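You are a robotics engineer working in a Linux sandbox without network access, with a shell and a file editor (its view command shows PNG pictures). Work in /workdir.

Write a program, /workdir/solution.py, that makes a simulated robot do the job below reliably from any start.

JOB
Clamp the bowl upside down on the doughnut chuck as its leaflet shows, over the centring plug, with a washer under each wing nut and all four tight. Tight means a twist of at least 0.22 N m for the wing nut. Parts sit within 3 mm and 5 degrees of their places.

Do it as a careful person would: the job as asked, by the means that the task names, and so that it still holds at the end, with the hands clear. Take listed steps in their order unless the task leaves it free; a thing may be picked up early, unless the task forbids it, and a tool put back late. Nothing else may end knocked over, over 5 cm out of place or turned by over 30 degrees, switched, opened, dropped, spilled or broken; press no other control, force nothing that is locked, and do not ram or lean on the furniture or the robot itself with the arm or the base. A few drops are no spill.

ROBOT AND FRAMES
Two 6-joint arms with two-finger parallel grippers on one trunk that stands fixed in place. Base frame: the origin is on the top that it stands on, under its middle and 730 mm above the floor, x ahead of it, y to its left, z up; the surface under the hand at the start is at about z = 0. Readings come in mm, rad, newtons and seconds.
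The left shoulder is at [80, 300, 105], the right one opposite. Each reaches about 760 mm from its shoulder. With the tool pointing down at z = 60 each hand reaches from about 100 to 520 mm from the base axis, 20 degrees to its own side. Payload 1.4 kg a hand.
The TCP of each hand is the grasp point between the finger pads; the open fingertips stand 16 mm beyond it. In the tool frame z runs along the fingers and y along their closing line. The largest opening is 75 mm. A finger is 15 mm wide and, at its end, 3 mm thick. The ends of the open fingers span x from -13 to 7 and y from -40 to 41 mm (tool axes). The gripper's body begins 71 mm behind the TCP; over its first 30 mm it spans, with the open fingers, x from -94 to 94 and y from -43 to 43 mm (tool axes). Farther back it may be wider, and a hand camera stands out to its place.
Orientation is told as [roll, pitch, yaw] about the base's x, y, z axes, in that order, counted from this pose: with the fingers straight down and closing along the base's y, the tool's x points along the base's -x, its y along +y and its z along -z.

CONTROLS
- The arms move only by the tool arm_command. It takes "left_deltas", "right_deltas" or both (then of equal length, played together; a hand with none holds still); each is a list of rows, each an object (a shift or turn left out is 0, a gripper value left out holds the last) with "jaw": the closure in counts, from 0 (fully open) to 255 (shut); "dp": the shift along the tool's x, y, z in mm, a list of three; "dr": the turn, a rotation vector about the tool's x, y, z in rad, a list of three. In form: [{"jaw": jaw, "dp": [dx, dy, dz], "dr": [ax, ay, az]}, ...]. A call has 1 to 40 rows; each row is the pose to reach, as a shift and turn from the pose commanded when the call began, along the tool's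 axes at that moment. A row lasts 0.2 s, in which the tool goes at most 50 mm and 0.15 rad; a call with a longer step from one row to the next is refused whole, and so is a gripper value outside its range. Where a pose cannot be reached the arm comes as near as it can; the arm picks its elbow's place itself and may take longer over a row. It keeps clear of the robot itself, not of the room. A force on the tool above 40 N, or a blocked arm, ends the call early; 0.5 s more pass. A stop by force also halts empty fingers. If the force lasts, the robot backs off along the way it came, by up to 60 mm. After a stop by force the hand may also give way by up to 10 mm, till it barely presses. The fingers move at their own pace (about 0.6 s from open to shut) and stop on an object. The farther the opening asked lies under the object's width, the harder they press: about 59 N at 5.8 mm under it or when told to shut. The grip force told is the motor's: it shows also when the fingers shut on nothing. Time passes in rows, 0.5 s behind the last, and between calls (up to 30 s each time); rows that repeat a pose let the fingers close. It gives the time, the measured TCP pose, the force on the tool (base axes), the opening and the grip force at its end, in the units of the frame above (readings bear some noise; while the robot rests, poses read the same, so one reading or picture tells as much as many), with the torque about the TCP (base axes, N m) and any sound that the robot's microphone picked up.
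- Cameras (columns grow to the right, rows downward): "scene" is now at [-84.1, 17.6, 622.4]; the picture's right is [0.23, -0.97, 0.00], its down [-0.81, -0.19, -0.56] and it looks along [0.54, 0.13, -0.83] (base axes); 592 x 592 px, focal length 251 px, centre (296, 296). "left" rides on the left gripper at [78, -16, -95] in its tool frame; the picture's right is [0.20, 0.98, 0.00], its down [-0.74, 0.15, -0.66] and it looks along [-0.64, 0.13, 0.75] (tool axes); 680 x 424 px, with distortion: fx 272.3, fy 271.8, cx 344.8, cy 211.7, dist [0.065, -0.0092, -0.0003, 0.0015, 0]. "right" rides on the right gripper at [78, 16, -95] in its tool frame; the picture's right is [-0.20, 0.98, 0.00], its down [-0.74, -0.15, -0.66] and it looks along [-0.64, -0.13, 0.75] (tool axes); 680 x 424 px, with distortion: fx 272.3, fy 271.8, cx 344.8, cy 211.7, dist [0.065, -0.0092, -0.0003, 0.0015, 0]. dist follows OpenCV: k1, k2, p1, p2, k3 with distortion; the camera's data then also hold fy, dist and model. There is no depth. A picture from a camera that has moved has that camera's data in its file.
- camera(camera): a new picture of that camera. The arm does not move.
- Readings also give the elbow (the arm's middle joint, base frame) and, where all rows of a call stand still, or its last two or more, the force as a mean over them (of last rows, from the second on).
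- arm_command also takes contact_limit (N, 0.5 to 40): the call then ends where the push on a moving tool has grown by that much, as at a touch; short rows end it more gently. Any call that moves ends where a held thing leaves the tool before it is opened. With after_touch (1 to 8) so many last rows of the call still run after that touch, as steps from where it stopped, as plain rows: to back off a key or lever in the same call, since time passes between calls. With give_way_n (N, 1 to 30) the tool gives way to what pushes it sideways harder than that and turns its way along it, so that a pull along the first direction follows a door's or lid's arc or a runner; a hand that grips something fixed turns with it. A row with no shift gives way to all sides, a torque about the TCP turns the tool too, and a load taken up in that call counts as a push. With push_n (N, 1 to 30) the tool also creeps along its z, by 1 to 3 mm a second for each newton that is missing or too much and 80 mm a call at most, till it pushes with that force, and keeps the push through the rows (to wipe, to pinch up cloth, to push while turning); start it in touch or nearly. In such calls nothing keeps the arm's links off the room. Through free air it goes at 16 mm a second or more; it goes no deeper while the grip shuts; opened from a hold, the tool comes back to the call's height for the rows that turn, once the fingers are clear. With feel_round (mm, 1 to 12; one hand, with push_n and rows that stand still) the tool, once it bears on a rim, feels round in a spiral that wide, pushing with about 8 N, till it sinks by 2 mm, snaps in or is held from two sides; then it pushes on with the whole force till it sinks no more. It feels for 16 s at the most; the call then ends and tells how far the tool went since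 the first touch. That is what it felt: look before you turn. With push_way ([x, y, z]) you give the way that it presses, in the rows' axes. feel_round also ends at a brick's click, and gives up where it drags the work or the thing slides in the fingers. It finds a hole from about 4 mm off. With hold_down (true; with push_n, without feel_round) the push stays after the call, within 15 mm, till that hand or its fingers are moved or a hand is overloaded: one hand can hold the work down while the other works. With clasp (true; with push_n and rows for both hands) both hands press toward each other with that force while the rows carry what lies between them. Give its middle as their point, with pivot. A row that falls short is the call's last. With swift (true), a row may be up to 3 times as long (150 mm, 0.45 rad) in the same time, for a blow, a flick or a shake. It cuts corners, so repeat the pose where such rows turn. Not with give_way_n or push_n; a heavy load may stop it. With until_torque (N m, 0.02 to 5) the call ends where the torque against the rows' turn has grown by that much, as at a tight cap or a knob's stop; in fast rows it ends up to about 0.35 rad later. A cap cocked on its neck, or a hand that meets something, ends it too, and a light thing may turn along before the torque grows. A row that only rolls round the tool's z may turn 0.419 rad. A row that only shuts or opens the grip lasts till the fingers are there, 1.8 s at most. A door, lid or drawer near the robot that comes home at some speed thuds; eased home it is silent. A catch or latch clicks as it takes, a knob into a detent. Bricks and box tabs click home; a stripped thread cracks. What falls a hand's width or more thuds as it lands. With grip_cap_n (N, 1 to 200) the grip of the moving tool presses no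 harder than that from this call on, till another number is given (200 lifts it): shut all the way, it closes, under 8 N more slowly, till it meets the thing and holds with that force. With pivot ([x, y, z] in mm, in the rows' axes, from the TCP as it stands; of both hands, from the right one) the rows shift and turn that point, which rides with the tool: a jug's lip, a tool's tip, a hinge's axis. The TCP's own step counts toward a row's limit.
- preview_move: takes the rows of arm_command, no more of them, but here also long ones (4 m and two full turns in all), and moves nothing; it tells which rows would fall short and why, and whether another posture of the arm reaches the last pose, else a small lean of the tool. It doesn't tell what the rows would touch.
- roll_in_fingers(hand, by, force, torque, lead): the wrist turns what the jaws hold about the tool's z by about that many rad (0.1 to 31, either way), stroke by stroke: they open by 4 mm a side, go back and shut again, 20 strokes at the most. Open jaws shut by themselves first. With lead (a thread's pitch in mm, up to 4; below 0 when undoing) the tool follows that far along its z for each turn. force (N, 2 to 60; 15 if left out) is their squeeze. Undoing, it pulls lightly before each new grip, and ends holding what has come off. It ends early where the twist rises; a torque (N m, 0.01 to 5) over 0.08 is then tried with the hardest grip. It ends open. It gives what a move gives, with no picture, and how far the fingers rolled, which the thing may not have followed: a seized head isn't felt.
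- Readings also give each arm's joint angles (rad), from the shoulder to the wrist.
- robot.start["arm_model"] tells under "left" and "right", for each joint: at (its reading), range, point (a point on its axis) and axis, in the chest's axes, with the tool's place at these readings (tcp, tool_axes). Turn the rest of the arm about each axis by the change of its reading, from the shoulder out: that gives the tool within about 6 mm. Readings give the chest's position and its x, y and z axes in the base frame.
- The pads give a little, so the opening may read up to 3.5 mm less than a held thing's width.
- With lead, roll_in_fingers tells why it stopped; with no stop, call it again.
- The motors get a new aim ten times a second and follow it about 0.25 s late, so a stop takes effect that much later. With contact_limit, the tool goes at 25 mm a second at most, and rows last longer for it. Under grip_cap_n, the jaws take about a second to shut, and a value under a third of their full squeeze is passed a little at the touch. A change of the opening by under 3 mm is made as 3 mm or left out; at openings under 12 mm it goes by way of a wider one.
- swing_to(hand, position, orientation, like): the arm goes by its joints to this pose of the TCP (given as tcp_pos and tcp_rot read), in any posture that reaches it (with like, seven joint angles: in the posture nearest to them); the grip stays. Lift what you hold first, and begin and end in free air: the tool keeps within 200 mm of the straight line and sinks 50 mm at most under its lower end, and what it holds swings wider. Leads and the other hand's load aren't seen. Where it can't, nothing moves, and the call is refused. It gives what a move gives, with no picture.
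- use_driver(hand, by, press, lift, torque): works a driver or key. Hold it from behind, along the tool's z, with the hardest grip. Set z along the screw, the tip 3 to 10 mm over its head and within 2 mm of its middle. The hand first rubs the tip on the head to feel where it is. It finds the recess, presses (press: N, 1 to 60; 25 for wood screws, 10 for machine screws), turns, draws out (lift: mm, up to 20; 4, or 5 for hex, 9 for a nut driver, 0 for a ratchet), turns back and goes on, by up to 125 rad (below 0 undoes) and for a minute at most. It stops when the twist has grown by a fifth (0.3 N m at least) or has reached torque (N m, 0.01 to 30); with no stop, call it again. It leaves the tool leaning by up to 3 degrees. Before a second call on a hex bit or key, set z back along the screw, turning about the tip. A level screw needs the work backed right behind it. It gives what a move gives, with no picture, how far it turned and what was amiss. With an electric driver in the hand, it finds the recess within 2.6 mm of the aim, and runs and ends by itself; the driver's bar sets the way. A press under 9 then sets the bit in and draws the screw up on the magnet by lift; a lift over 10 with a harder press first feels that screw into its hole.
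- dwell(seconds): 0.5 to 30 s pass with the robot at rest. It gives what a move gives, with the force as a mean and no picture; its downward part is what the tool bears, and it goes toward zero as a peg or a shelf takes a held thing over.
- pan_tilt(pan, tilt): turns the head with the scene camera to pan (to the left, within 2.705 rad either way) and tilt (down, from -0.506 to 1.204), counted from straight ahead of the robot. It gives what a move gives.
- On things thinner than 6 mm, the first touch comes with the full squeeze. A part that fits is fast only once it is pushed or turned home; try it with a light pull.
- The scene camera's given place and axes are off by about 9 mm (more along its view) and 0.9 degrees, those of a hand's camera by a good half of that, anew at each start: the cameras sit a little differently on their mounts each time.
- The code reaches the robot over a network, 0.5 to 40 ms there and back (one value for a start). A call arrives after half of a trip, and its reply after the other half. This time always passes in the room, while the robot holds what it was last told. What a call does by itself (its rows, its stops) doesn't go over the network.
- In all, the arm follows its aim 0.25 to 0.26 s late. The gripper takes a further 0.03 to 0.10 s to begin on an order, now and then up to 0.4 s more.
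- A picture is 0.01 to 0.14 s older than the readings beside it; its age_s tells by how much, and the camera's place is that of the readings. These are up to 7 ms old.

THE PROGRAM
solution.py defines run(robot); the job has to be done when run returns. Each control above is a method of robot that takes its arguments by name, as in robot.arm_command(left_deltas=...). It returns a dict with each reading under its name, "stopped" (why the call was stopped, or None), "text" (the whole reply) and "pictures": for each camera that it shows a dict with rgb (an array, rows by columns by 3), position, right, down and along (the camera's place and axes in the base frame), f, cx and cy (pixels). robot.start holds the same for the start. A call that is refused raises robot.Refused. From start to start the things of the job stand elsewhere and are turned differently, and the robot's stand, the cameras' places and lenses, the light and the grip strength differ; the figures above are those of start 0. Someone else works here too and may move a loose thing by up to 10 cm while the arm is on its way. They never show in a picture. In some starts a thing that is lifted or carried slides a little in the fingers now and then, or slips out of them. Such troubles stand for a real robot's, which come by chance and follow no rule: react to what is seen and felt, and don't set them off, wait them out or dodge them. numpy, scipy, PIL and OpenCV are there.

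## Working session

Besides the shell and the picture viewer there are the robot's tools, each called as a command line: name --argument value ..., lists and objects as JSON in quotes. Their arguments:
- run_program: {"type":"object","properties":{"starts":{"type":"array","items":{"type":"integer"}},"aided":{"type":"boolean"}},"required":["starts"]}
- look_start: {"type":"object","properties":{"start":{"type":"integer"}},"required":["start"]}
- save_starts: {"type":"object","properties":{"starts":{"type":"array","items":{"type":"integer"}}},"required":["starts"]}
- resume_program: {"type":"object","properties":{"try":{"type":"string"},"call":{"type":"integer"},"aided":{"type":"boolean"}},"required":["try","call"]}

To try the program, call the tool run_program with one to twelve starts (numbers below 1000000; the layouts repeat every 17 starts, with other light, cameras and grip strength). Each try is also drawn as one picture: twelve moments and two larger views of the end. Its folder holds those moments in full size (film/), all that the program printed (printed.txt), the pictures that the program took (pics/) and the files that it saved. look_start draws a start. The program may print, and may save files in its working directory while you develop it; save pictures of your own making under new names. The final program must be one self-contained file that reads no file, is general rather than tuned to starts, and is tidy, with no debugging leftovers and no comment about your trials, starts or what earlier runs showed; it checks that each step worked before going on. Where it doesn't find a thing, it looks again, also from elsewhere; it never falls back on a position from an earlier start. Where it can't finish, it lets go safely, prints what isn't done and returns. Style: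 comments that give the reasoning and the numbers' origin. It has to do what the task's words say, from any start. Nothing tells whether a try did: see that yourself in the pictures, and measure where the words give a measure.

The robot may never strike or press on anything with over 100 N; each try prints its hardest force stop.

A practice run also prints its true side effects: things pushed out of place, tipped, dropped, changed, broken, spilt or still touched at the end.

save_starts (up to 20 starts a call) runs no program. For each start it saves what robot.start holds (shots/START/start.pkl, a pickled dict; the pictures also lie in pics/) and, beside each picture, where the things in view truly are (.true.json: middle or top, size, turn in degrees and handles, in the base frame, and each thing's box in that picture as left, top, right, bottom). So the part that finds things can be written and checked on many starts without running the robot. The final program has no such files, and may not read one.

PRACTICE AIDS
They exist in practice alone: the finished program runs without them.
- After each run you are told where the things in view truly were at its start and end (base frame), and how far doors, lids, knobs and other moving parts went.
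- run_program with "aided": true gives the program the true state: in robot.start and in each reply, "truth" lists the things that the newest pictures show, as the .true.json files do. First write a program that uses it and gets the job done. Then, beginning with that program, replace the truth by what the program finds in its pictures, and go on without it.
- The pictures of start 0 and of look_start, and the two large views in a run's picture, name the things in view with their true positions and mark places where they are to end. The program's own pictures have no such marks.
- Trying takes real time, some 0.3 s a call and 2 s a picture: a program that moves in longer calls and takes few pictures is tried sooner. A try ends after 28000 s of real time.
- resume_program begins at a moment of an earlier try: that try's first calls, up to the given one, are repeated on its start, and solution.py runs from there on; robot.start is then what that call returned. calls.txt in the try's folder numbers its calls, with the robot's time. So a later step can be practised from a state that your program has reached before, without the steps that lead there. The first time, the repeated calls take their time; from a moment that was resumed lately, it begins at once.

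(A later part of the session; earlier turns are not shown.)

```bash
cd /workdir; cat src/f_bench.py; sed -n 80,210p src/k_plan.py; cat build.py; head -5 runs/075_start68/calls.txt | cut -c1-200; ls runs/075_start68 | head -20
```

```text
# ---------------------------------------------------------------- the bench and the ways over it

TOP = crate((-2000, -2000, -100), (2000, 2000, 0))
FLOORS = {BOARD: 7.0, CHUCK: CHUCK_TOP, RING: RING_THICKNESS}  # level tops that something may fall on
HEAD_POST = [drum(55, 0, 75), crate((-160, -45, 0), (32, 45, 720))]
# An arm as boxes on its links: foot, upper arm, forearm, then motor, body, fingers and camera of the hand.
ARM_BOXES = [(0, (-45, -45, -105), (55, 45, 35)), (1, (-45, -45, 0), (45, 45, 310)), (2, (-100, -40, -40), (0, 40, 290)), (6, (-78, -36, -260), (-10, 36, -86)),
             (6, (-96, -62, -86), (8, 62, -48)), (6, (-60, -48, -48), (6, 48, 17)), (6, (0, -32, -122), (102, 32, -78))]


class Thing:
    """A thing for as long as nothing moves it: its pose as fitted, and what was expected of that."""

    def __init__(self, kind, pose, spread):
        self.kind, self.pose, self.guess, self.spread = kind, pose, pose, np.array(spread, float)
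        self.sights = []   # the directions from which a hand's camera has seen it
        self.misses = 0    # pictures in a row that should have shown it and did not
        self.done = False  # it is where the job wants it

    @property
    def middle(self):
        return apply(self.pose, [self.kind.shape.middle])[0]

    def obstacles(self):
        return [(to_local @ inv(self.pose), half, bore) for to_local, half, bore in self.kind.solids]


def parked(arm):
    return np.abs(arm.q - PARKED).max() < 0.15


def balls_of(kind, hold):
    """Balls in the tool's frame that fill a held thing."""
    radius = 3.0 if kind.small else 6.0
    cells = np.unique(np.round(kind.shape.corners / radius / 1.5), axis=0, return_index=True)[1]
    corners = kind.shape.corners[cells]
    inward = np.clip(kind.shape.middle - corners, -radius, radius)
    return np.c_[apply(hold, corners + inward * [0.5, 0.5, 1]), np.full(len(corners), radius)]


class Bench:
    """Where things are thought to be, and moves that keep clear of them."""

    def __init__(self, robot):
        self.arms = {side: Arm(robot, side) for side in SHOULDER}
        self.arms["left"].other, self.arms["right"].other = self.arms["right"], self.arms["left"]
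        self.things = []
        self.rng = np.random.default_rng(0)

    def all_of(self, kind):
        return [thing for thing in self.things if thing.kind is kind]

    def number(self, arm):
        return list(self.arms).index(arm.side)

    def walls(self):
        """The leaflet leans on the wall with one corner, and the chuck is fixed square to that wall."""
        if not (self.all_of(LEAFLET) and self.all_of(CHUCK)):
            return []
        leaflet, chuck = (level(self.all_of(kind)[0].pose) for kind in (LEAFLET, CHUCK))
        askew = np.clip(wrap(heading(chuck[:3, X]) - heading(leaflet[:3, X]), np.pi / 2), -0.25, 0.25)
        return [crate((-2000, 96 + 210 * abs(np.sin(askew)), 0), (2000, 1000, 2000), leaflet @ rot(Z, askew))]

    def floor_under(self, point):
        """The height of what a loose thing there would rest on."""
        tops = [0.0]
        for thing in self.things:
            top = thing.pose[Z, 3] + FLOORS.get(thing.kind, np.inf)
            if top < point[Z] + 4 and distance_to(thing.obstacles()[:1], np.array([[*point[:2], top - 1]]))[0] < 0:
                tops.append(top)
        return max(tops)

    def obstacles(self, arm=None, but=None, top=True):
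        """All that is in the way; for an arm, also the other one, which is parked while it works."""
        found = [TOP] * top + HEAD_POST + self.walls()
        if arm:
            found += [crate(low, high, arm.other.links(PARKED)[link]) for link, low, high in ARM_BOXES]
        return found + [o for thing in self.things if thing is not but for o in thing.obstacles()]

    def clearance(self, arm, q, opening, obstacles, load=None):
        centres, radii = arm_balls(arm.side, arm.links(q), opening, load)
        # The arm knows where its own foot is, so a third of the margin will do there.
        return np.minimum((distance_to(obstacles, centres) - radii).min(axis=-1), 3 * own_clearance(arm.side, q, opening))

    def travel(self, arm, goal, opening=None, margin=22.0):
        """Go to a posture by a free way. The other arm is parked first."""
        if np.isnan(goal).any():
            raise Setback(f"out of the {arm.side} arm's reach")
        if arm.adrift:
            arm.rest()
        if goal is not PARKED:
            self.park(arm.other)
        if opening is not None and own_clearance(arm.side, np.array([arm.q, goal]), OPEN).min() < 15:
            # Beside its own foot the hand has to be slim, so the fingers close before it goes and open after.
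            arm.open(min(opening, arm.opening))
            self.travel(arm, goal, margin=margin)
            return arm.open(opening)
        obstacles = self.obstacles(arm)
        load = None if arm.held is None else balls_of(arm.held, arm.hold)
        width = max(arm.width, opening or 0)
        ends = np.array([arm.q, goal])
        room = self.clearance(arm, ends, width, obstacles, load)

        def free(way):
            # An end may lie closer to something than the margin; the way then has to gain room from it.
            from_ends = np.linalg.norm(way[:, None] - ends, axis=2)
            needed = np.minimum(margin, (room - 1 + 40 * from_ends).min(axis=1))
            return self.clearance(arm, way, width, obstacles, load) > needed

        # Loose things may have been moved, so a long way leads over them: with the upper arm drawn back.
        corners = [arm.q, goal]
        tips = place(forward(arm.side, ends))
        if np.linalg.norm(tips[0] - tips[1]) > 90:
            high = np.clip(ends + np.outer(np.clip(170 - tips[:, Z], 0, 130) / 400, [0, -1, 0, 1, 0, 0]),
                           LOWEST + 0.06, HIGHEST - 0.06)
            corners[1:1] = high[free(high)]
        way = [arm.q] + [q for a, b in zip(corners, corners[1:]) for q in connect(a, b, free, self.rng)[1:]]
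        arm.follow(way[1:], opening=opening, pace=1.0 if arm.held is None else 0.6)
        if arm.adrift:  # the controller refuses that near the robot's body
            arm.rest()
        # Near the stretched arm the controller settles on other joint angles, so it is the hand that is checked.
        if (np.abs(gap(*forward(arm.side, np.array([arm.q, goal])))) > np.repeat([20, 0.08], 3)).any():
            arm.rest()
            raise Setback(f"the {arm.side} arm has not arrived")

    def park(self, arm):
        if not parked(arm):
            self.travel(arm, PARKED, margin=30)

    def viewpoints(self, arm, target, distance, margin):
        """Postures from which the hand's camera has a free view of a point, with their lines of sight."""
        n, rng = 3000, self.rng
        # The fingers fill the picture's lower half, so the point has to show in the upper one.
        u, v = rng.uniform(-0.65, 0.65, n), rng.uniform(0.25, 0.5, n)
        ray = rot(Z, rng.uniform(-np.pi, np.pi, n)) @ rot(X, np.pi - rng.uniform(0, 60, n) * DEG)
        camera = (shift(*target) @ ray @ shift(z=-rng.uniform(*distance, n)) @ rot(Z, rng.uniform(-np.pi, np.pi, n))
                  @ rot(X, -v) @ rot(Y, -u))
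        q = arm.posture(camera @ inv(arm.mount))
        good = np.flatnonzero((room_left(q) > 0.08) & (q[:, 1] > -0.9) & (q[:, 2] < 2.6))[:300]
        q, eye, sight, obstacles = q[good], place(camera[good]), ray[good, :3, Z], self.obstacles(arm)
        line = np.linspace(eye, target - 65 * sight, 15)
        good = (self.clearance(arm, q, OPEN, obstacles) > margin) & (distance_to(obstacles, line).min(axis=0) > 0)
        return q[good], sight[good]
        spots = np.array(list(itertools.product(range(130, 640, 20), range(-500, 501, 20), [0.0])))
        room = np.minimum.reduce([distance_to(self.obstacles(top=False), spots + 5 * UP),
                                  20 - self.beyond_bench(spots) + kind.shape.radius,
                                  *[np.linalg.norm(spots - place(T) * [1, 1, 0], axis=1) - 130 for T in SHOULDER.values()]])
        merit, chosen = np.minimum(room - kind.shape.radius, 70) - 0.08 * np.abs(spots[:, Y]), []
        merit[room < kind.shape.radius + 10] = -np.inf
        while len(chosen) < count and merit.max() > -np.inf:
            chosen.append(spots[np.argmax(merit)])
            merit[np.linalg.norm(spots - chosen[-1], axis=1) < (70 if kind.small else 45)] = -np.inf
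        return chosen

    def hubs(self, kind, count):
        """Ways to rest a thing on the bench, as pairs of stops: to put it there, and to take it again."""
        pairs = []
        for spot in self.free_spots(kind, count):
            for turn in kind.headings(2 * STRIDE):
                upright = shift(*spot) @ turn @ alike(kind)
                if kind is WASHER:  # the fingertips may stand out below it
                    pairs.append([Stop(shift(z=4) @ upright, RISE, 0), Stop(upright, RISE, 0)])
                    continue
                if kind is not NUT:
                    pairs.append([Stop(upright, RISE, 0)] * 2)
                    continue
                # No hand can turn a nut by the 96 degrees from lying to standing without meeting the
                # bench, but a nut that is let go up to 24 degrees askew falls back on its foot.
                tilts = np.repeat([-24, -16, -8, 0, 8, 16, 24], 2) * DEG
                askew = lowered(NUT, np.tile(upright, (7, 1, 1)) @ rot(X, tilts))
                pairs.append([Stop(askew, RISE, 8 * tilts ** 2), Stop(upright, RISE, 0)])
                pairs += [[Stop(shift(*spot) @ turn @ rest @ alike(NUT), RISE, 0)] * 2 for rest in NUT.rests[:2]]
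        return pairs

    def plan(self, things, goal_costs):
        """The first leg of the cheapest way for one of these things. goal_costs are by arm and grasp."""
        kind = things[0].kind
        grip, arms = GRIPS[kind], list(self.arms.values())
        # Pads that close on the flat ends of a lying nut's boss turn it square, so they may come askew.
        skews = (0, 20, -20) if kind is NUT else (0,)
        turns = np.concatenate([alike(kind) @ shift(z=6) @ rot(Y, skew * DEG) @ shift(z=-6) for skew in skews])
        takes = np.array([self.table(kind, Stop(thing.pose @ turns, RISE, 0), but=thing) for thing in things])
        takes[:, :, len(alike(kind)):] += np.where(grip.widths == BOSS, 1, np.inf)
        for count in (0, 8, 40):
            hubs = self.hubs(kind, count)
            onward = goal_costs[None]
            if hubs:
                puts = [self.table(kind, put) for put, _ in hubs]
                down = np.array([table.min(axis=1) for table in puts])
                up = np.array([(table if put is take else self.table(kind, take)).min(axis=1)
                               for table, (put, take) in zip(puts, hubs)])
                for _ in range(3):
                    value = RELAY + (up + onward.min(axis=0) + grip.costs).min(axis=(1, 2))
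                    onward = np.vstack([goal_costs[None], down + value[:, None, None]])
            total = takes + onward.min(axis=0)[:, None] + grip.costs
            which, a, turn, g = np.unravel_index(np.argmin(total), total.shape)
            if total.min() < (np.inf if count else 2 * RELAY):
                hub = np.argmin(onward[:, a, g]) - 1
                put = None if hub < 0 else hubs[hub][0].poses[np.argmin(puts[hub][a, :, g])]
                return Leg(arms[a], things[which], turns[turn], grip.grasps[g], grip.widths[g], grip.openings[g], put)
        return self.plan_push(things, onward.min(axis=0) + grip.costs)

    def way_to_push(self, thing, move, count):
        """The best of so many random ways to set the shut fingertips behind a thing and push it along, or None.

        Rolled about the fingers, the hand has its camera at the side and can lean farther than for a grasp.
        """
        def touching(turns, spots):
            corners = apply(turns, FINGERTIPS)
            return shift(*(spots - corners[np.arange(len(turns)), corners[..., Z].argmin(axis=1)]).T) @ turns

        # Friction keeps the fingertips in their place on a rim that they meet up to 25 degrees aslant.
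        yaw, lean, roll, aslant = self.rng.uniform((-180, -30, -105, -25), (180, 86, 105, 25), (count, 4)).T * DEG
        turns = pointing(yaw, lean) @ rot(Z, roll)
        radius, height = self.rng.choice(RIMS[thing.kind], count).T
        spots = thing.middle * [1, 1, 0] + place(rot(Z, heading(move) + aslant) @ shift(-radius - 2, 0, height))
        starts, options = touching(turns, spots), [(np.inf, None)]
        for arm in self.arms.values():
            first = (self.costs(arm, starts, 20, 0) + self.costs(arm, shift(*-RUN_UP * unit(move)) @ starts, 20, 0, thing)
                     + 8 * aslant ** 2)
            k = np.repeat(np.argsort(first)[:20], 50)
            # In a narrow place the hand has to swing round the fingertips on the way.
            swings = self.rng.normal(0, (0, 0, 0, 0.08, 0.08, 0.16), (len(k), 6))
            ends, middles = (touching(nudge(share * swings) @ turns[k], spots[k] + share * move) for share in (1, 0.5))
            costs = first[k] + sum(self.costs(arm, tools, 20, 0, thing) for tools in (middles, ends)) + 3 * np.linalg.norm(swings, axis=1)
            best = np.argmin(costs)
            options.append((costs[best], Push(arm, thing, *inv(thing.pose) @ [starts[k[best]], ends[best]], move)))
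        return min(options, key=lambda option: option[0])[1]

    def ways_to_rake(self, leg, grasps=None):
        """Poses of the ring standing behind a knob, its top toward it and leaning over it, and their costs by arm, pose and grasp.

        Hanging from a level hand like a hoe, the ring reaches 50 mm farther than the fingers do, and the hand passes over the studs.
        """
        thing, ring = self.all_of(leg.kind)[0], self.all_of(RING)
        radius, height = KNOBS[leg.kind]
        tilts = np.arange(0, 25, 6) * DEG
        starts = (shift(*thing.middle[:2], height) @ rot(Z, heading(leg.move)) @ shift(-radius - RAKE_RUN_UP)
                  @ rot(Y, np.pi / 2 + tilts) @ inv(shift(*RING_EDGE)))
        ends = shift(*leg.move + RAKE_RUN_UP * unit(leg.move)) @ starts
        balls = balls_of(RING, np.eye(4))
        obstacles = HEAD_POST + self.walls() + [o for other in self.things if other not in [thing, *ring] for o in other.obstacles()]
        room = (distance_to(obstacles, apply(np.linspace(starts, ends, 5), balls[:, :3])) - balls[:, 3]).min(axis=(0, 2))
        extra = np.repeat(np.where(room > 3, 20 / np.abs(room), np.inf), len(ROUND))
        starts, ends = ((poses[:, None] @ ROUND).reshape(-1, 4, 4) for poses in (starts, ends))
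        return starts, sum(self.table(RING, Stop(poses, RISE, extra), grasps) for poses in (starts, ends)) / 2

    def plan_push(self, things, onward):
        """No hand can take these things where they lie: find a way to push one along the bench to where one can."""
        kind, options = things[0].kind, []
        foot = 12 if kind is NUT else kind.solids[0][1][X]
        fineness = 1 if kind.small else 2  # a large thing has less choice
        for thing, way in itertools.product(things, rot(Z, np.arange(0, 2 * np.pi, STRIDE / fineness))[:, :3, X]):
            ends = [(np.inf, thing, way)]
            for length in range(24, 125, 12 // fineness):
                path = thing.middle * [1, 1, 0] + np.linspace(0, length, 8)[:, None] * way + 5 * UP
                room = distance_to(self.obstacles(but=thing, top=False), path) - foot
                if (self.floor_under(thing.middle) == 0 and room.min() > min(room[0], 3) - 2
                        and self.beyond_bench(path[-1]) < max(25, foot - 10)):
                    takes = self.table(kind, Stop(shift(*length * way) @ thing.pose @ alike(kind), RISE, 0), but=thing)
                    ends.append(((takes + onward[:, None]).min() + length / 100, thing, length * way))
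            options.append(min(ends, key=lambda end: end[0]))
        options = sorted((option for option in options if option[0] < np.inf), key=lambda option: option[0])
        for count, (_, thing, move) in itertools.product((10000, 80000), options):
            push = self.way_to_push(thing, move, count)
            if push:
                return push
            if kind in KNOBS and self.ways_to_rake(Rake(kind, move))[1].min() < np.inf:
                return Rake(kind, move)
        raise Setback(f"no way to bring the {kind.name} to its place")
import glob,sys
src=''.join(open(f).read() for f in sorted(glob.glob('/workdir/src/*.py')))
open('/workdir/lib.py','w').write(src)
if 'final' in sys.argv: open('/workdir/solution.py','w').write(src)
1 2.7 s arm_command
2 5.2 s arm_command
3 6.3 s pan_tilt
4 6.3 s camera
5 7.9 s pan_tilt
calls.txt
film
film.png
log.txt
pics
plays.pkl
printed.txt
solution.py
st
```

```bash
cd /workdir; ls; wc -l src/*.py; cat build.py; cat src/o_run.py
```

```text
__pycache__
arr.py
build.py
cal.py
cal3.pkl
calall.py
data
dev.py
dev_far.py
dev_full.py
dev_lim.py
dev_nuts.py
dm.py
e1.py
e2.py
e3.py
e4.py
ed.py
exp.py
exp_drag.py
exp_flick.py
exp_flick_closed.py
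exp_nut.py
exp_rub.py
exp_spin.py
ext.py
fitk.py
geo.py
harness.py
kin.py
layouts.py
lib.py
lib_v0.py
lib_v1.py
mont.py
padsearch.py
pics
pk.py
runs
sfit.py
sfm.py
shapefit.py
shots
slips.py
sm.py
solution.py
solution_fallback1.py
src
src_v0
src_v1
src_v2
src_v3
src_v4
src_v5
src_v6
src_v7
src_v8
start0
sv.py
t1.py
t10.py
t11.py
t12.py
t13.py
t14.py
t15.py
t16.py
t17.py
t18.py
t19.py
t2.py
t20.py
t21.py
t22.out
t22.py
t23.py
t24.py
t25.py
t26.py
t27.py
t28.py
t29.py
t3.py
t30.py
t31.py
t32.py
t33.py
t34.py
t35.py
t36.py
t4.py
t40.py
t41.py
t42.py
t43.py
t44.py
t45.py
t46.py
t47.py
t48.py
t49.py
t5.py
t50.py
t51.py
t52.py
t53.py
t54.py
t55.py
t56.py
t57.py
t58.py
t59.py
t6.py
t60.py
t61.py
t62.py
t63.py
t64.py
t65.py
t66.py
t67.py
t68.py
t69.py
t7.py
t70.py
t71.py
t72.py
t73.py
t74.py
t75.py
t76.py
t77.py
t78.py
t79.py
t8.py
t9.py
truthlib.py
view
vis.py
why.py
why2.py
   195 src/a_base.py
   115 src/b_shapes.py
   133 src/c_space.py
   206 src/d_arm.py
   131 src/e_parts.py
   145 src/f_bench.py
   175 src/g_sight.py
   122 src/h_calib.py
   130 src/i_look.py
   269 src/j_survey.py
   206 src/k_plan.py
   193 src/l_hands.py
   138 src/m_job.py
   395 src/n_nuts.py
    57 src/o_run.py
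  2610 total
import glob,sys
src=''.join(open(f).read() for f in sorted(glob.glob('/workdir/src/*.py')))
open('/workdir/lib.py','w').write(src)
if 'final' in sys.argv: open('/workdir/solution.py','w').write(src)


# ---------------------------------------------------------------- seeing it through

class Worker(Clamping):
    def free_hands(self):
        """After a setback: put down what is still held, and lift the open fingers clear."""
        for arm in self.arms.values():
            if self.holding(arm):
                self.set_aside(arm)
            elif not parked(arm):
                if arm.held is not None:
                    self.note_loss(arm.held, place(arm.pose @ arm.hold))
                self.let_go(arm, min(arm.width + 12, OPEN), 25)

    def persist(self, step, *arguments):
        """Do a step, and begin it anew after each setback."""
        for arm in self.arms.values():
            arm.unlucky = []
        for count in range(8):
            try:
                if count:
                    self.free_hands()
                return step(*arguments)
            except (Setback, self.robot.Refused, np.linalg.LinAlgError) as setback:
                reason = setback
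                for arm in self.arms.values():
                    arm.unlucky.append(arm.q)
        raise Defeat(reason)

    def withdraw(self):
        for arm in self.arms.values():
            self.park(arm)

    def steps(self):
        """What is to be done, in the leaflet's order."""
        return ([("finding the chuck", self.overview)]
                + [(f"calibrating the {side} arm", self.calibrate, arm) for side, arm in self.arms.items()]
                + [(f"fitting the {kind.name}", self.seat, kind) for kind in (PLUG, BOWL, RING)]
                + [(f"fitting washer {k}", self.seat, WASHER, at) for k, at in enumerate(STUDS, 1)]
                + [("fitting the wing nuts", self.fit_nuts), ("tightening the wing nuts", self.tighten),
                   ("taking the hands away", self.withdraw)])


def run(robot):
    worker = Worker(robot)
    steps = worker.steps()
    try:
        while steps:
            worker.persist(*steps[0][1:])
            steps.pop(0)
        print("The bowl is clamped and all four wing nuts are tight.")
    except Exception as reason:  # whatever it is, the hands must still be freed
        print(f"Stopped: {reason}. Not done: {', '.join(step[0] for step in steps)}.")
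        for step in (worker.free_hands, worker.withdraw):
                worker.persist(step)
```

```bash
cd /workdir; cat src/n_nuts.py
```

```text
# ---------------------------------------------------------------- the nuts

OVER_NUTS = OVER_STUDS + 12
# The job asks for 0.22 N m. The wrist's own friction reads as 0.1, so this is about 0.4 on the nut.
TIGHT = 0.5
# A nut can be held with the hand turned on by so many strides from the grip across the wing tips. From 5 to 7
# the pads lie on the boss, and at 7 a wing lies on a pad as well, so that nothing can slip. At 8 and 9 the
# closing fingers push the nut on until it lies as at 7, which is rough for a nut that is nearly tight.
# These are the costs, in strides.
HOLDS = np.tile([14, np.inf, np.inf, np.inf, np.inf, 7, 5, 0, 9, 12, np.inf, np.inf], 2)
PUSHED = np.maximum(np.arange(24) % 12 - 7, 0)
SLIPS = np.tile([0, 0, 0, 0, 0, 2, 1, 0, 0, 0, 0, 0], 2)  # strides for which pads on the boss slip round a tight nut
# The tool's poses for that, by lean. Fingers that lie nearly level have to reach past the axis, or the boss squeezes out.
TURNING = shift(y=np.clip(LEANS / 10 - 4.5, 0, 3.5)) @ FROM_ABOVE
# The opening that takes in the wings at each turn. Less than the widest is used only where there is no room for that.
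WINGS_ACROSS = SPAN * np.abs(np.cos(STRIDE * np.arange(24))) + 14
OPENINGS = (GRIPS[NUT].opening, 34)
FLICKED = 20 * DEG  # where a flick leaves a wing, counted from the hand's heading
SHOVE = 30.0        # less a seventh for the joints' friction, and on a wing 12 mm from the axis, this is 0.31 N m
# The ring rests on the bowl 47 mm from its middle and is pulled at 80. Tipped towards a nut, it is a lever that loads
# this nut harder than the opposite one. To let it tip, the other nuts are at first left so much higher.
ROOM_TO_TIP = 1.3

# A push on the wings with the shut fingertips: the tool's poses over the nut's foot, with the hand heading along x,
# the force by which each is led, the poses between which it stays, whether it meets a wing or not, and a cost.
Flick = collections.namedtuple("Flick", "poses forces bounds cost")


def steep_flick(lean):
    """It pushes a nut on by half a turn, first across its near side, then along its left.

    The wing slips off after about 16 mm, but its 0.05 N m bend the soft arm by 25 mm or more, less so along
    the fingers, and each push goes on beyond that. The more the hand leans, the more often it misses.
    """
    across, along = 43 + 14 * np.sin(lean * DEG) ** 2, 19 + 24 * np.cos(lean * DEG)
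    way = [(8, 12, 17), (-10, -21, 17), (-10, -21, 4), (-10, -21, 0), *np.linspace((-10, -21, 0), (-10, across - 20, 0), 5),
           (-7, across - 9, 0), (-2, across, 0), (-2, across, 0), (-20, 30, 0), (-21, 16, 0), (-19, 16, 0),
           (-8, 16, 0), (8, 16, 0), (along, 7, 4)]
    poses = shift(*np.transpose(way)) @ shift(-13 * np.cos(lean * DEG), 0, 9) @ pinch(lean, 0)
    return Flick(poses, np.zeros((len(way), 3)), poses[[3, 10, -5, -2, -1]], 0.5 * max(lean - 35, 0))


def poking(lean, roll):
    """The tool's pose when the shut fingers' end, so far as it lies at a wing's height, has its right front at the origin.

    Rolled about the fingers, a hand that leans far has its camera beside it, clear of the ring.
    """
    T = pointing(0, lean * DEG) @ rot(Z, roll * DEG)
    end = apply(T, np.linspace(FINGERTIPS[:2], FINGERTIPS[2:], 13).reshape(-1, 3))
    end = end[end[:, Z] < end[:, Z].min() + 10.6]
    return shift(-end[:, X].max(), -end[:, Y].min(), 9 - end[:, Z].min()) @ T


def flat_flick(lean, roll):
    """The same for a far stud. The fingers slide off the wing halfway along, so a third push draws it round the far side.

    The rows hold x, y, z and the force along x and y. A force lifts fingers that meet nothing, so it sets in late.
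    """
    way = np.array([(12, -3, 12, 0, 0), (6, -7, 19, 0, 0), (-10, -32, 17, 0, 0), (-10, -32, 4, 0, 0), (-10, -32, 0, 0, 0),
                    (-10, -19, 0, 0, 1), (-10, -13, 0, 0, 3), (-10, -5, 0, 0, 4.5), (-10, 3, 0, 0, 5), (-8, 5, 0, 0, 5), (-8, 5, 0, 0, 5),
                    (-20, 23, 0, 0, 0), (-22, 6, 0, 0, 0), (-20, 6, 0, 0, 0), (-15, 9, 0, 0, 0), (-8, 9, 0, 0, 0), (-3, 9, 0, 0, 0),
                    (2, 9, 0, 1.5, 0), (7, 9, 0, 2.5, -0.5), (11, 8, 0, 3, -1), (13, 7, 0, 3, -1.5), (13, 7, 0, 3, -1.5),
                    (8, 8, 14, 0, 0), (-6, 10, 14, 0, 0), (-8, 10, 2, 0, 0), (-4, 10, 0, 0, 0), (5, 10, 0, 0, 0), (10, 9, 0, 0.5, -0.5),
                    (13, 6, 0, 1, -2), (15, 2, 0, 1, -4), (16, -5, 0, 0.5, -4.5), (16, -5, 0, 0.5, -4.5)])
    bounds = [(-10, -32, 0), (-10, 40, 0), (-22, 6, 0), (16, 2, 0), (10, -32, 5)]
    return Flick(shift(*way[:, :3].T) @ poking(lean, roll), np.pad(way[:, 3:], [(0, 0), (0, 1)]),
                 shift(*np.transpose(bounds)) @ poking(lean, roll), 0)


FLAT_POKES = list(itertools.product(range(46, 71, 4), (-60, 60, 75)))
FLICKS = [steep_flick(lean) for lean in LEANS if 10 < lean < 75] + [flat_flick(*poke) for poke in FLAT_POKES]
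SHOVING = np.array(FLAT_POKES + [(lean, 0) for lean in LEANS if lean > 45])
POKES = np.array([poking(*poke) for poke in SHOVING])
SLIPPERY = 4 * (SHOVING[:, 1] < 0)  # rolled that way, the fingers' end slants towards the wing's tip


def shove_end(line, wing):
    """How far past the nut's axis a shove goes, so far to its left. Beyond that the fingers slide off the wing."""
    return np.maximum(line / np.tan(wing) + 6, 8)


def screwed(pose, angle):
    """A nut's pose after so many rad clockwise."""
    return pose @ rot(Z, -angle) @ shift(z=-PITCH * angle / (2 * np.pi))


class Clamping(Job):
    """Starts the nuts, spins them down with a fingertip, and tightens them stroke by stroke."""

    def nut_on(self, at):
        for nut in self.all_of(NUT):
            if np.linalg.norm((place(inv(self.chuck.pose) @ nut.pose) - at)[:2]) < 5 and nut.pose[Z, 3] > HOME[NUT] - 5:
                nut.done = True
                return nut
        return None

    def on_stud(self, at, pose):
        """The pose on that stud's axis with the same height and heading."""
        return shift(*apply(self.chuck.pose, [at])[0, :2], pose[Z, 3]) @ rot(Z, heading(pose[:3, X]))

    def turn(self, arm, pose, angle, **options):
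        """Turn the tool about a nut's axis, and return the nut's pose after that."""
        way = screwed(pose, np.linspace(0, angle, int(abs(angle) / 0.13) + 2)[1:])
        arm.follow(arm.posture(way @ inv(arm.hold)), point=place(arm.hold), **options)
        return way[-1]

    def start_nut(self, at):
        """Set a nut on a stud and turn it under a light push, until a pull shows that the thread has taken it."""
        arm = self.take(NUT, at)
        for attempt in range(5):
            target = self.aim(arm, at)
            costs = self.table(NUT, Stop(shift(z=RELEASE[NUT]) @ target @ FINELY_ROUND, 6, 0), inv(arm.hold)[None])
            angle = STRIDE * np.clip(free_strides(costs)[self.number(arm), 1, 0] / 3, 1.5, 6)
            try:
                self.lower(arm, target, STUD_TOP - 5)
                self.rub(arm, target, (0.5 + 0.2 * attempt, 0.15))
                pose = shift(z=self.height(arm, target) - 1) @ target
                pose = self.turn(arm, pose, angle, force=-PRESS * UP)
                # A loose nut follows this pull by 8 mm or more; on the thread, the wrist gives 3 at most.
                height = self.height(arm, target)
                arm.follow(arm.posture(shift(z=5) @ arm.pose), force=4 * UP, point=place(arm.hold))
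                if self.height(arm, target) < height + 5:
                    arm.glide(pose @ inv(arm.hold), stride=3)
                    break
            except Setback:
                # It may be on the thread by now, so it must not be carried off. A look will tell.
                pose = self.on_stud(at, arm.pose @ arm.hold)
                break
            arm.glide(shift(z=14) @ pose @ inv(arm.hold))
        else:
            raise Setback("the wing nut does not take the thread")
        self.let_go(arm, GRIPS[NUT].opening, OVER_NUTS - pose[Z, 3])
        nut = self.enter(NUT, pose, (1, 1, 2, 0.02, 0.02, 0.15))
        self.look(arm)
        if not self.check(nut):
            raise Setback("the wing nut has not stayed on its stud")

    def spin(self, nut, at, halves):
        """Flick a nut on by so many half turns."""
        foot = shift(*place(self.on_stud(at, nut.pose)))
        tools = shift(z=-PITCH * halves / 2) @ foot @ FINELY_ROUND[:, None, None] @ np.array([flick.bounds for flick in FLICKS])
        costs = [self.costs(arm, tools, 17, 0, nut).max(axis=-1) + [flick.cost for flick in FLICKS] + parked(arm)
                 for arm in self.arms.values()]
        if np.isinf(costs).all():
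            raise Setback("no hand can spin the wing nut")
        number, turn, k = np.unravel_index(np.argmin(costs), np.shape(costs))
        arm, foot, flick = list(self.arms.values())[number], foot @ FINELY_ROUND[turn], FLICKS[k]
        self.approach(arm, foot @ flick.bounds[0], 20, 0)
        foot = shift(*self.misjudged(self.look(arm), place(foot))) @ foot
        # One flick in five misses, and at times all do, so only a look can tell how far the nut has got.
        doubt = np.hypot(self.calibration.doubt(nut, Z), 0.3 + 0.25 * halves)
        self.revise(nut, self.on_stud(at, shift(z=-0.4 * PITCH * halves) @ foot @ rot(Z, FLICKED)), (0.5, 0.5, doubt, 0.01, 0.01, 0.7))
        forces = flick.forces @ foot[:3, :3].T
        for done in range(halves):
            way = arm.posture(shift(z=-0.4 * PITCH * done) @ foot @ flick.poses)
            arm.follow(way[:-3], force=forces[:-3], point=(0, 0, TIP))
            with contextlib.suppress(Stopped):
                arm.follow(way[-3:], force=forces[-3:], point=(0, 0, TIP), contact_limit=25)
        arm.follow(way[0])
        self.approach(arm, foot @ flick.bounds[0], 20)
        self.look(arm)

    def way_to_shove(self, nut, pose):
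        """The arm, its tool's first pose, the nut's foot as the hand heads, the wing's angle there, and the force per newton ahead.

        The arm bears a hard push only in the one direction in which it is stiff, so that has to be nearly square to the wing.
        """
        wings = np.tile(np.arange(55, 151, 5), 2) * DEG
        feet = pose @ rot(Z, np.repeat([0, np.pi], len(wings) // 2) - wings)
        lines, backs = np.maximum(SPAN / 2 * np.sin(wings) - 5, 7), SPAN / 2 * np.minimum(np.cos(wings), 0) - 7
        starts, ends = ((feet @ shift(x, lines))[:, None] @ POKES for x in (backs, shove_end(lines, wings)))
        options = []
        for arm in self.arms.values():
            costs = (self.costs(arm, starts, 17, 0, nut) + self.costs(arm, ends, 17, 0, nut)
                     + 8 * np.abs(wings[:, None] - 100 * DEG) + SLIPPERY)
            for k, poke in np.argwhere(np.isfinite(costs)):
                J, way = jacobian(arm.side, arm.posture(ends[k, poke]), (0, 0, TIP))[:3], feet[k, :3, X]
                per_mm = np.linalg.solve(J / STIFFNESS @ J.T, 1e3 * way)
                force = per_mm / (per_mm @ way)
                # A command that leads by more than 85 mm ends the call as blocked.
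                if SHOVE / (per_mm @ way) < 70:
                    options.append((costs[k, poke] + 25 * np.sum((force - way) ** 2), arm, starts[k, poke], feet[k], wings[k], force))
        return min(options, key=lambda option: option[0])[1:] if options else None

    def shove(self, nut, at, arm, start, foot, wing, force):
        """Push a wing on along the shut fingers, harder as it resists. Returns how far it went and whether it is tight."""
        pose, tips = self.on_stud(at, nut.pose), (0, 0, TIP)
        way, (back, line, _) = foot[:3, X], apply(inv(foot) @ start, FINGERTIPS).T
        self.approach(arm, start, 17, 0)
        start = shift(*self.misjudged(self.look(arm), place(pose))) @ start
        if abs(wrap(heading((inv(pose) @ nut.pose)[:3, X]), np.pi)) > 0.25:
            return 0.0, False
        arm.glide(start, stride=6)
        arm.settle(start, tips, within=1.5, height=1.5, angle=0.03, tries=4)
        gone, aside, push, stays = 0.0, 0.0, 0.0, False
        try:
            while push < SHOVE if stays else back.max() + gone < shove_end(line.min(), wing):
                push += 5 * stays
                arm.follow(arm.posture(shift(*(gone + 3) * way) @ start), force=push * force, point=tips)
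                before, (gone, aside, _) = gone, (apply(arm.pose, [tips]) - apply(start, [tips]))[0] @ foot[:3, :3]
                stays = gone < before + 2
            tight = stays and push >= SHOVE
        except Stopped:
            # The robot stops at a reading of 40 N, of which the joints' friction makes up to 15 in this direction.
            tight = push >= 25
        arm.follow(arm.posture(shift(*(gone - 5) * way) @ start))
        self.rise(arm, 17)
        # The wrist bends by 0.1 mm a newton more than its readings tell.
        angle = max(wing - np.arctan2(line.min() + aside, back.max() + gone - 0.1 * push), 0)
        self.revise(nut, screwed(pose, angle), (0.5, 0.5, 0.5, 0.01, 0.01, 0.3))
        self.look(arm)
        return angle, tight and line.min() + aside > 10

    def ways_to_turn(self, nut, pose, opening):
        """Costs, free strides and merits of holding a nut, each by arm, turn of the hand and lean."""
        costs = np.array([self.costs(arm, pose @ ROUND[:, None] @ TURNING, OVER_NUTS - pose[Z, 3], opening, nut)
                          for arm in self.arms.values()])
        strides = free_strides(costs)
        costs[:, WINGS_ACROSS > opening] = np.inf
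        merits = np.minimum(strides + PUSHED[:, None], 12) - costs - HOLDS[:, None]
        return costs, strides, np.where(strides > SLIPS[:, None], merits, -np.inf)

    def opening_for(self, nut, pose):
        """The opening with which a hand can come round a nut that lies so, or None."""
        return next((opening for opening in OPENINGS if self.ways_to_turn(nut, pose, opening)[2].max() > -np.inf), None)

    def awkward_studs(self):
        """Those at the edge of the arms' reach, where at many headings no hand can hold a nut."""
        def gaps(at):
            poses = self.chuck.pose @ shift(at[X], at[Y], HOME[NUT]) @ ROUND[:12]
            return sum(self.opening_for(self.nut_on(at), pose) is None for pose in poses)

        return [at for at in STUDS if gaps(at) > 2]

    def reach_nut(self, nut, at, opening):
        """Bring open fingers round a nut from above. Returns the arm, the nut's pose as it meets it, and the way to hold it."""
        for _ in range(3):
            pose = self.on_stud(at, nut.pose)
            merits = self.ways_to_turn(nut, pose, opening)[2]
            if np.isinf(merits.max()):
                raise Setback("the wing nut does not lie as expected")
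            number, turn, lean = np.unravel_index(np.argmax(merits), merits.shape)
            arm = list(self.arms.values())[number]
            self.approach(arm, pose @ ROUND[turn] @ TURNING[lean], OVER_NUTS - pose[Z, 3], opening)
            shot = self.look(arm)
            if abs(heading((inv(pose) @ nut.pose)[:3, X])) < 0.12:
                break
        pose = shift(*self.misjudged(shot, place(pose)) + (nut.pose - pose)[Z, 3] * UP) @ pose
        arm.hold = inv(ROUND[turn] @ TURNING[lean])
        arm.glide(pose @ inv(arm.hold), stride=6)
        arm.settle(pose @ inv(arm.hold), (0, 0, TIP), within=1.5, height=1.5, angle=0.03, tries=3)
        return arm, pose, turn, lean

    def swing_back(self, arm, nut, pose, turn, lean):
        """Turn the open fingers back for the next stroke, unless coming anew from above gains much. Returns the hand's new turn."""
        costs, _, merits = self.ways_to_turn(nut, pose, arm.opening)
        turns = (turn - np.arange(16)) % 24
        free = np.cumprod(np.isfinite(costs[self.number(arm), turns[1:], lean]))
        options = np.where(np.r_[1, free], merits[self.number(arm), turns, lean], -np.inf)
        back = np.argmax(options)
        if options[back] <= merits.max() - 4:
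            return None
        self.turn(arm, pose, -back * STRIDE)
        return turns[back]

    def stroke(self, arm, pose, angle):
        """Turn a nut that is held. Returns its pose, how far it went and whether it is tight."""
        # Against a tight nut the twist grows by 0.06 N m a degree, and by a third of that as a nut comes to bear.
        done, step = 0.0, 4 * DEG
        while done < angle - 1e-6:
            step = min(step, angle - done)
            pose, done = self.turn(arm, pose, step), done + step
            if arm.width < BOSS - 3:
                raise Setback("the fingers have slipped off the wing nut")
            # Both measures are noisy, and the joints' lag reads a little higher than the motors' torque.
            twist = min(arm.twist, -arm.exerted(place(arm.hold))[3] - 0.07)
            if twist > TIGHT or arm.twist > 2 * TIGHT:
                return pose, done, True
            step = min(2 * step, 20 * DEG) if twist < 0.2 else 4 * DEG
        return pose, done, False

    def wind(self, nut, at, opening, angle=np.pi):
        """Take hold of a nut and turn it, stroke after stroke. Returns how far it went and whether it is tight."""
        arm, pose, turn, lean = self.reach_nut(nut, at, opening)
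        start, doubt, done = pose, 1.0, 0.0
        try:
            while turn is not None:
                strides = self.ways_to_turn(nut, pose, opening)[1][self.number(arm), turn, lean]
                width = arm.shut(55)
                if width < BOSS - 3 or (width > SPAN - 3) != (turn % 12 == 0):
                    raise Setback(f"the fingers closed to {width:.0f} mm on the wing nut")
                pose, done, turn = screwed(pose, PUSHED[turn] * STRIDE), done + PUSHED[turn] * STRIDE, turn - PUSHED[turn]
                arm.hold = inv(ROUND[turn] @ TURNING[lean])
                pose, part, tight = self.stroke(arm, pose, np.clip(angle - done, 0.05, max(strides, 1) * STRIDE))
                arm.open(opening)
                if tight:
                    # Under that twist the wrist gives, and pads on the boss slip until a wing catches.
                    lost = 0.08 + STRIDE * SLIPS[turn]
                    pose, part = screwed(pose, -lost), part - lost
                done += part
                turn = None if tight or done > angle - 1e-6 else self.swing_back(arm, nut, pose, turn, lean)
            doubt = 0.4 if BOSS + 4 < width < SPAN - 3 or LEANS[lean] > 45 else 0.15
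        finally:
            self.revise(nut, self.on_stud(at, nut.pose @ inv(start) @ pose), (0.5, 0.5, 0.4 + doubt / 2, 0.01, 0.01, doubt))
        self.rise(arm, OVER_NUTS - pose[Z, 3])
        self.look(arm)
        return done, tight

    def run_down(self, at, spare=0.0):
        """Put a nut on a stud and spin it down to just over its washer, or so much higher."""
        if self.nut_on(at) is None:
            self.look_in_place(NUT, at)
        for count in range(10):
            if self.nut_on(at) is None:
                self.start_nut(at)
            nut = self.nut_on(at)
            # Its height hardly shows from above, so it may take looks from more sides.
            for sights in (1, 2, 3):
                if nut is None or ((sights == 1 or self.calibration.doubt(nut, Z) > 0.8) and not self.check(nut, sights)):
                    raise Setback("the wing nut is not on its stud")
            # It may meet its washer early where the opposite nut has tipped the ring.
            left = nut.pose[Z, 3] - HOME[NUT] - spare
            if left < 0.8 + 0.2 * count:
                return
            self.spin(nut, at, int(np.clip(2 * (left - 0.2) / PITCH, 1, 12)))
        raise Setback("the wing nut does not go down")

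    def fit_nuts(self):
        """The stud that is hardest to get at comes first, while no other nut stands in the hand's way."""
        awkward = self.awkward_studs()
        for at in sorted(STUDS, key=lambda at: -self.goal_costs(NUT, at).min()):
            self.persist(self.run_down, at, ROOM_TO_TIP if awkward and at not in awkward else 0)

    def nut_seen_on(self, at):
        """The nut on a stud, once a picture has shown how its wings lie."""
        if self.nut_on(at) is None:
            self.run_down(at)
        nut = self.nut_on(at)
        if not self.check(nut, max(len(nut.sights) + (self.calibration.doubt(nut, ABOUT_Z) > 0.2), 1)):
            raise Setback("the wing nut is not on its stud")
        return nut

    def pull_up(self, at):
        """Turn a nut on by half a turn at most, as well as its place allows. Returns how far it went and whether it is tight."""
        nut = self.nut_seen_on(at)
        pose = self.on_stud(at, nut.pose)
        if opening := self.opening_for(nut, pose):
            return self.wind(nut, at, opening)
        if way := self.way_to_shove(nut, pose):
            return self.shove(nut, at, *way)
        self.spin(nut, at, 1)
        return 0.0, False

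    def force_down(self, at):
        """Turn an awkward nut on until it is tight, or pictures show that it has withstood three tries. Tells whether it has moved."""
        headings = []
        for _ in range(16):
            headings.append(heading(self.persist(self.nut_seen_on, at).pose[:3, X]))
            # Seen that flat, a heading is good to about 8 degrees.
            turned_by = np.unwrap(headings, period=np.pi) - headings[0]
            if len(headings) > 3 and np.ptp(turned_by[-4:]) < 20 * DEG:
                return np.ptp(turned_by) > 30 * DEG
            angle, tight = self.persist(self.pull_up, at)
            if tight:
                return np.ptp(turned_by) + angle > 30 * DEG
        return True

    def tighten_crosswise(self, studs):
        """A little at a time. A nut that goes on eases its neighbours, so those are then tried again."""
        due, firm = [], []
        for _ in range(80):
            due = due or [at for at in studs if at not in firm]
            if not due:
                return
            at = due.pop(0)
            angle, tight = self.persist(self.pull_up, at)
            if angle > 20 * DEG or not tight:
                firm = []
            (firm if tight else due).append(at)
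        raise Defeat("the wing nuts do not get tight")

    def tighten(self):
        """Awkward nuts go down first and tip the ring, so that the others lever them tight. Then they are tried again."""
        awkward = self.awkward_studs()
        for at in awkward:
            with contextlib.suppress(Defeat):
                self.persist(lambda: self.spin(self.nut_seen_on(at), at, 3))
                self.force_down(at)
        for _ in range(5):
            self.tighten_crosswise([STUDS[k] for k in (0, 2, 1, 3) if STUDS[k] not in awkward])
            if not any([self.force_down(at) for at in awkward]):
                return
        raise Defeat("the wing nuts at the edge of reach do not get tight")
```

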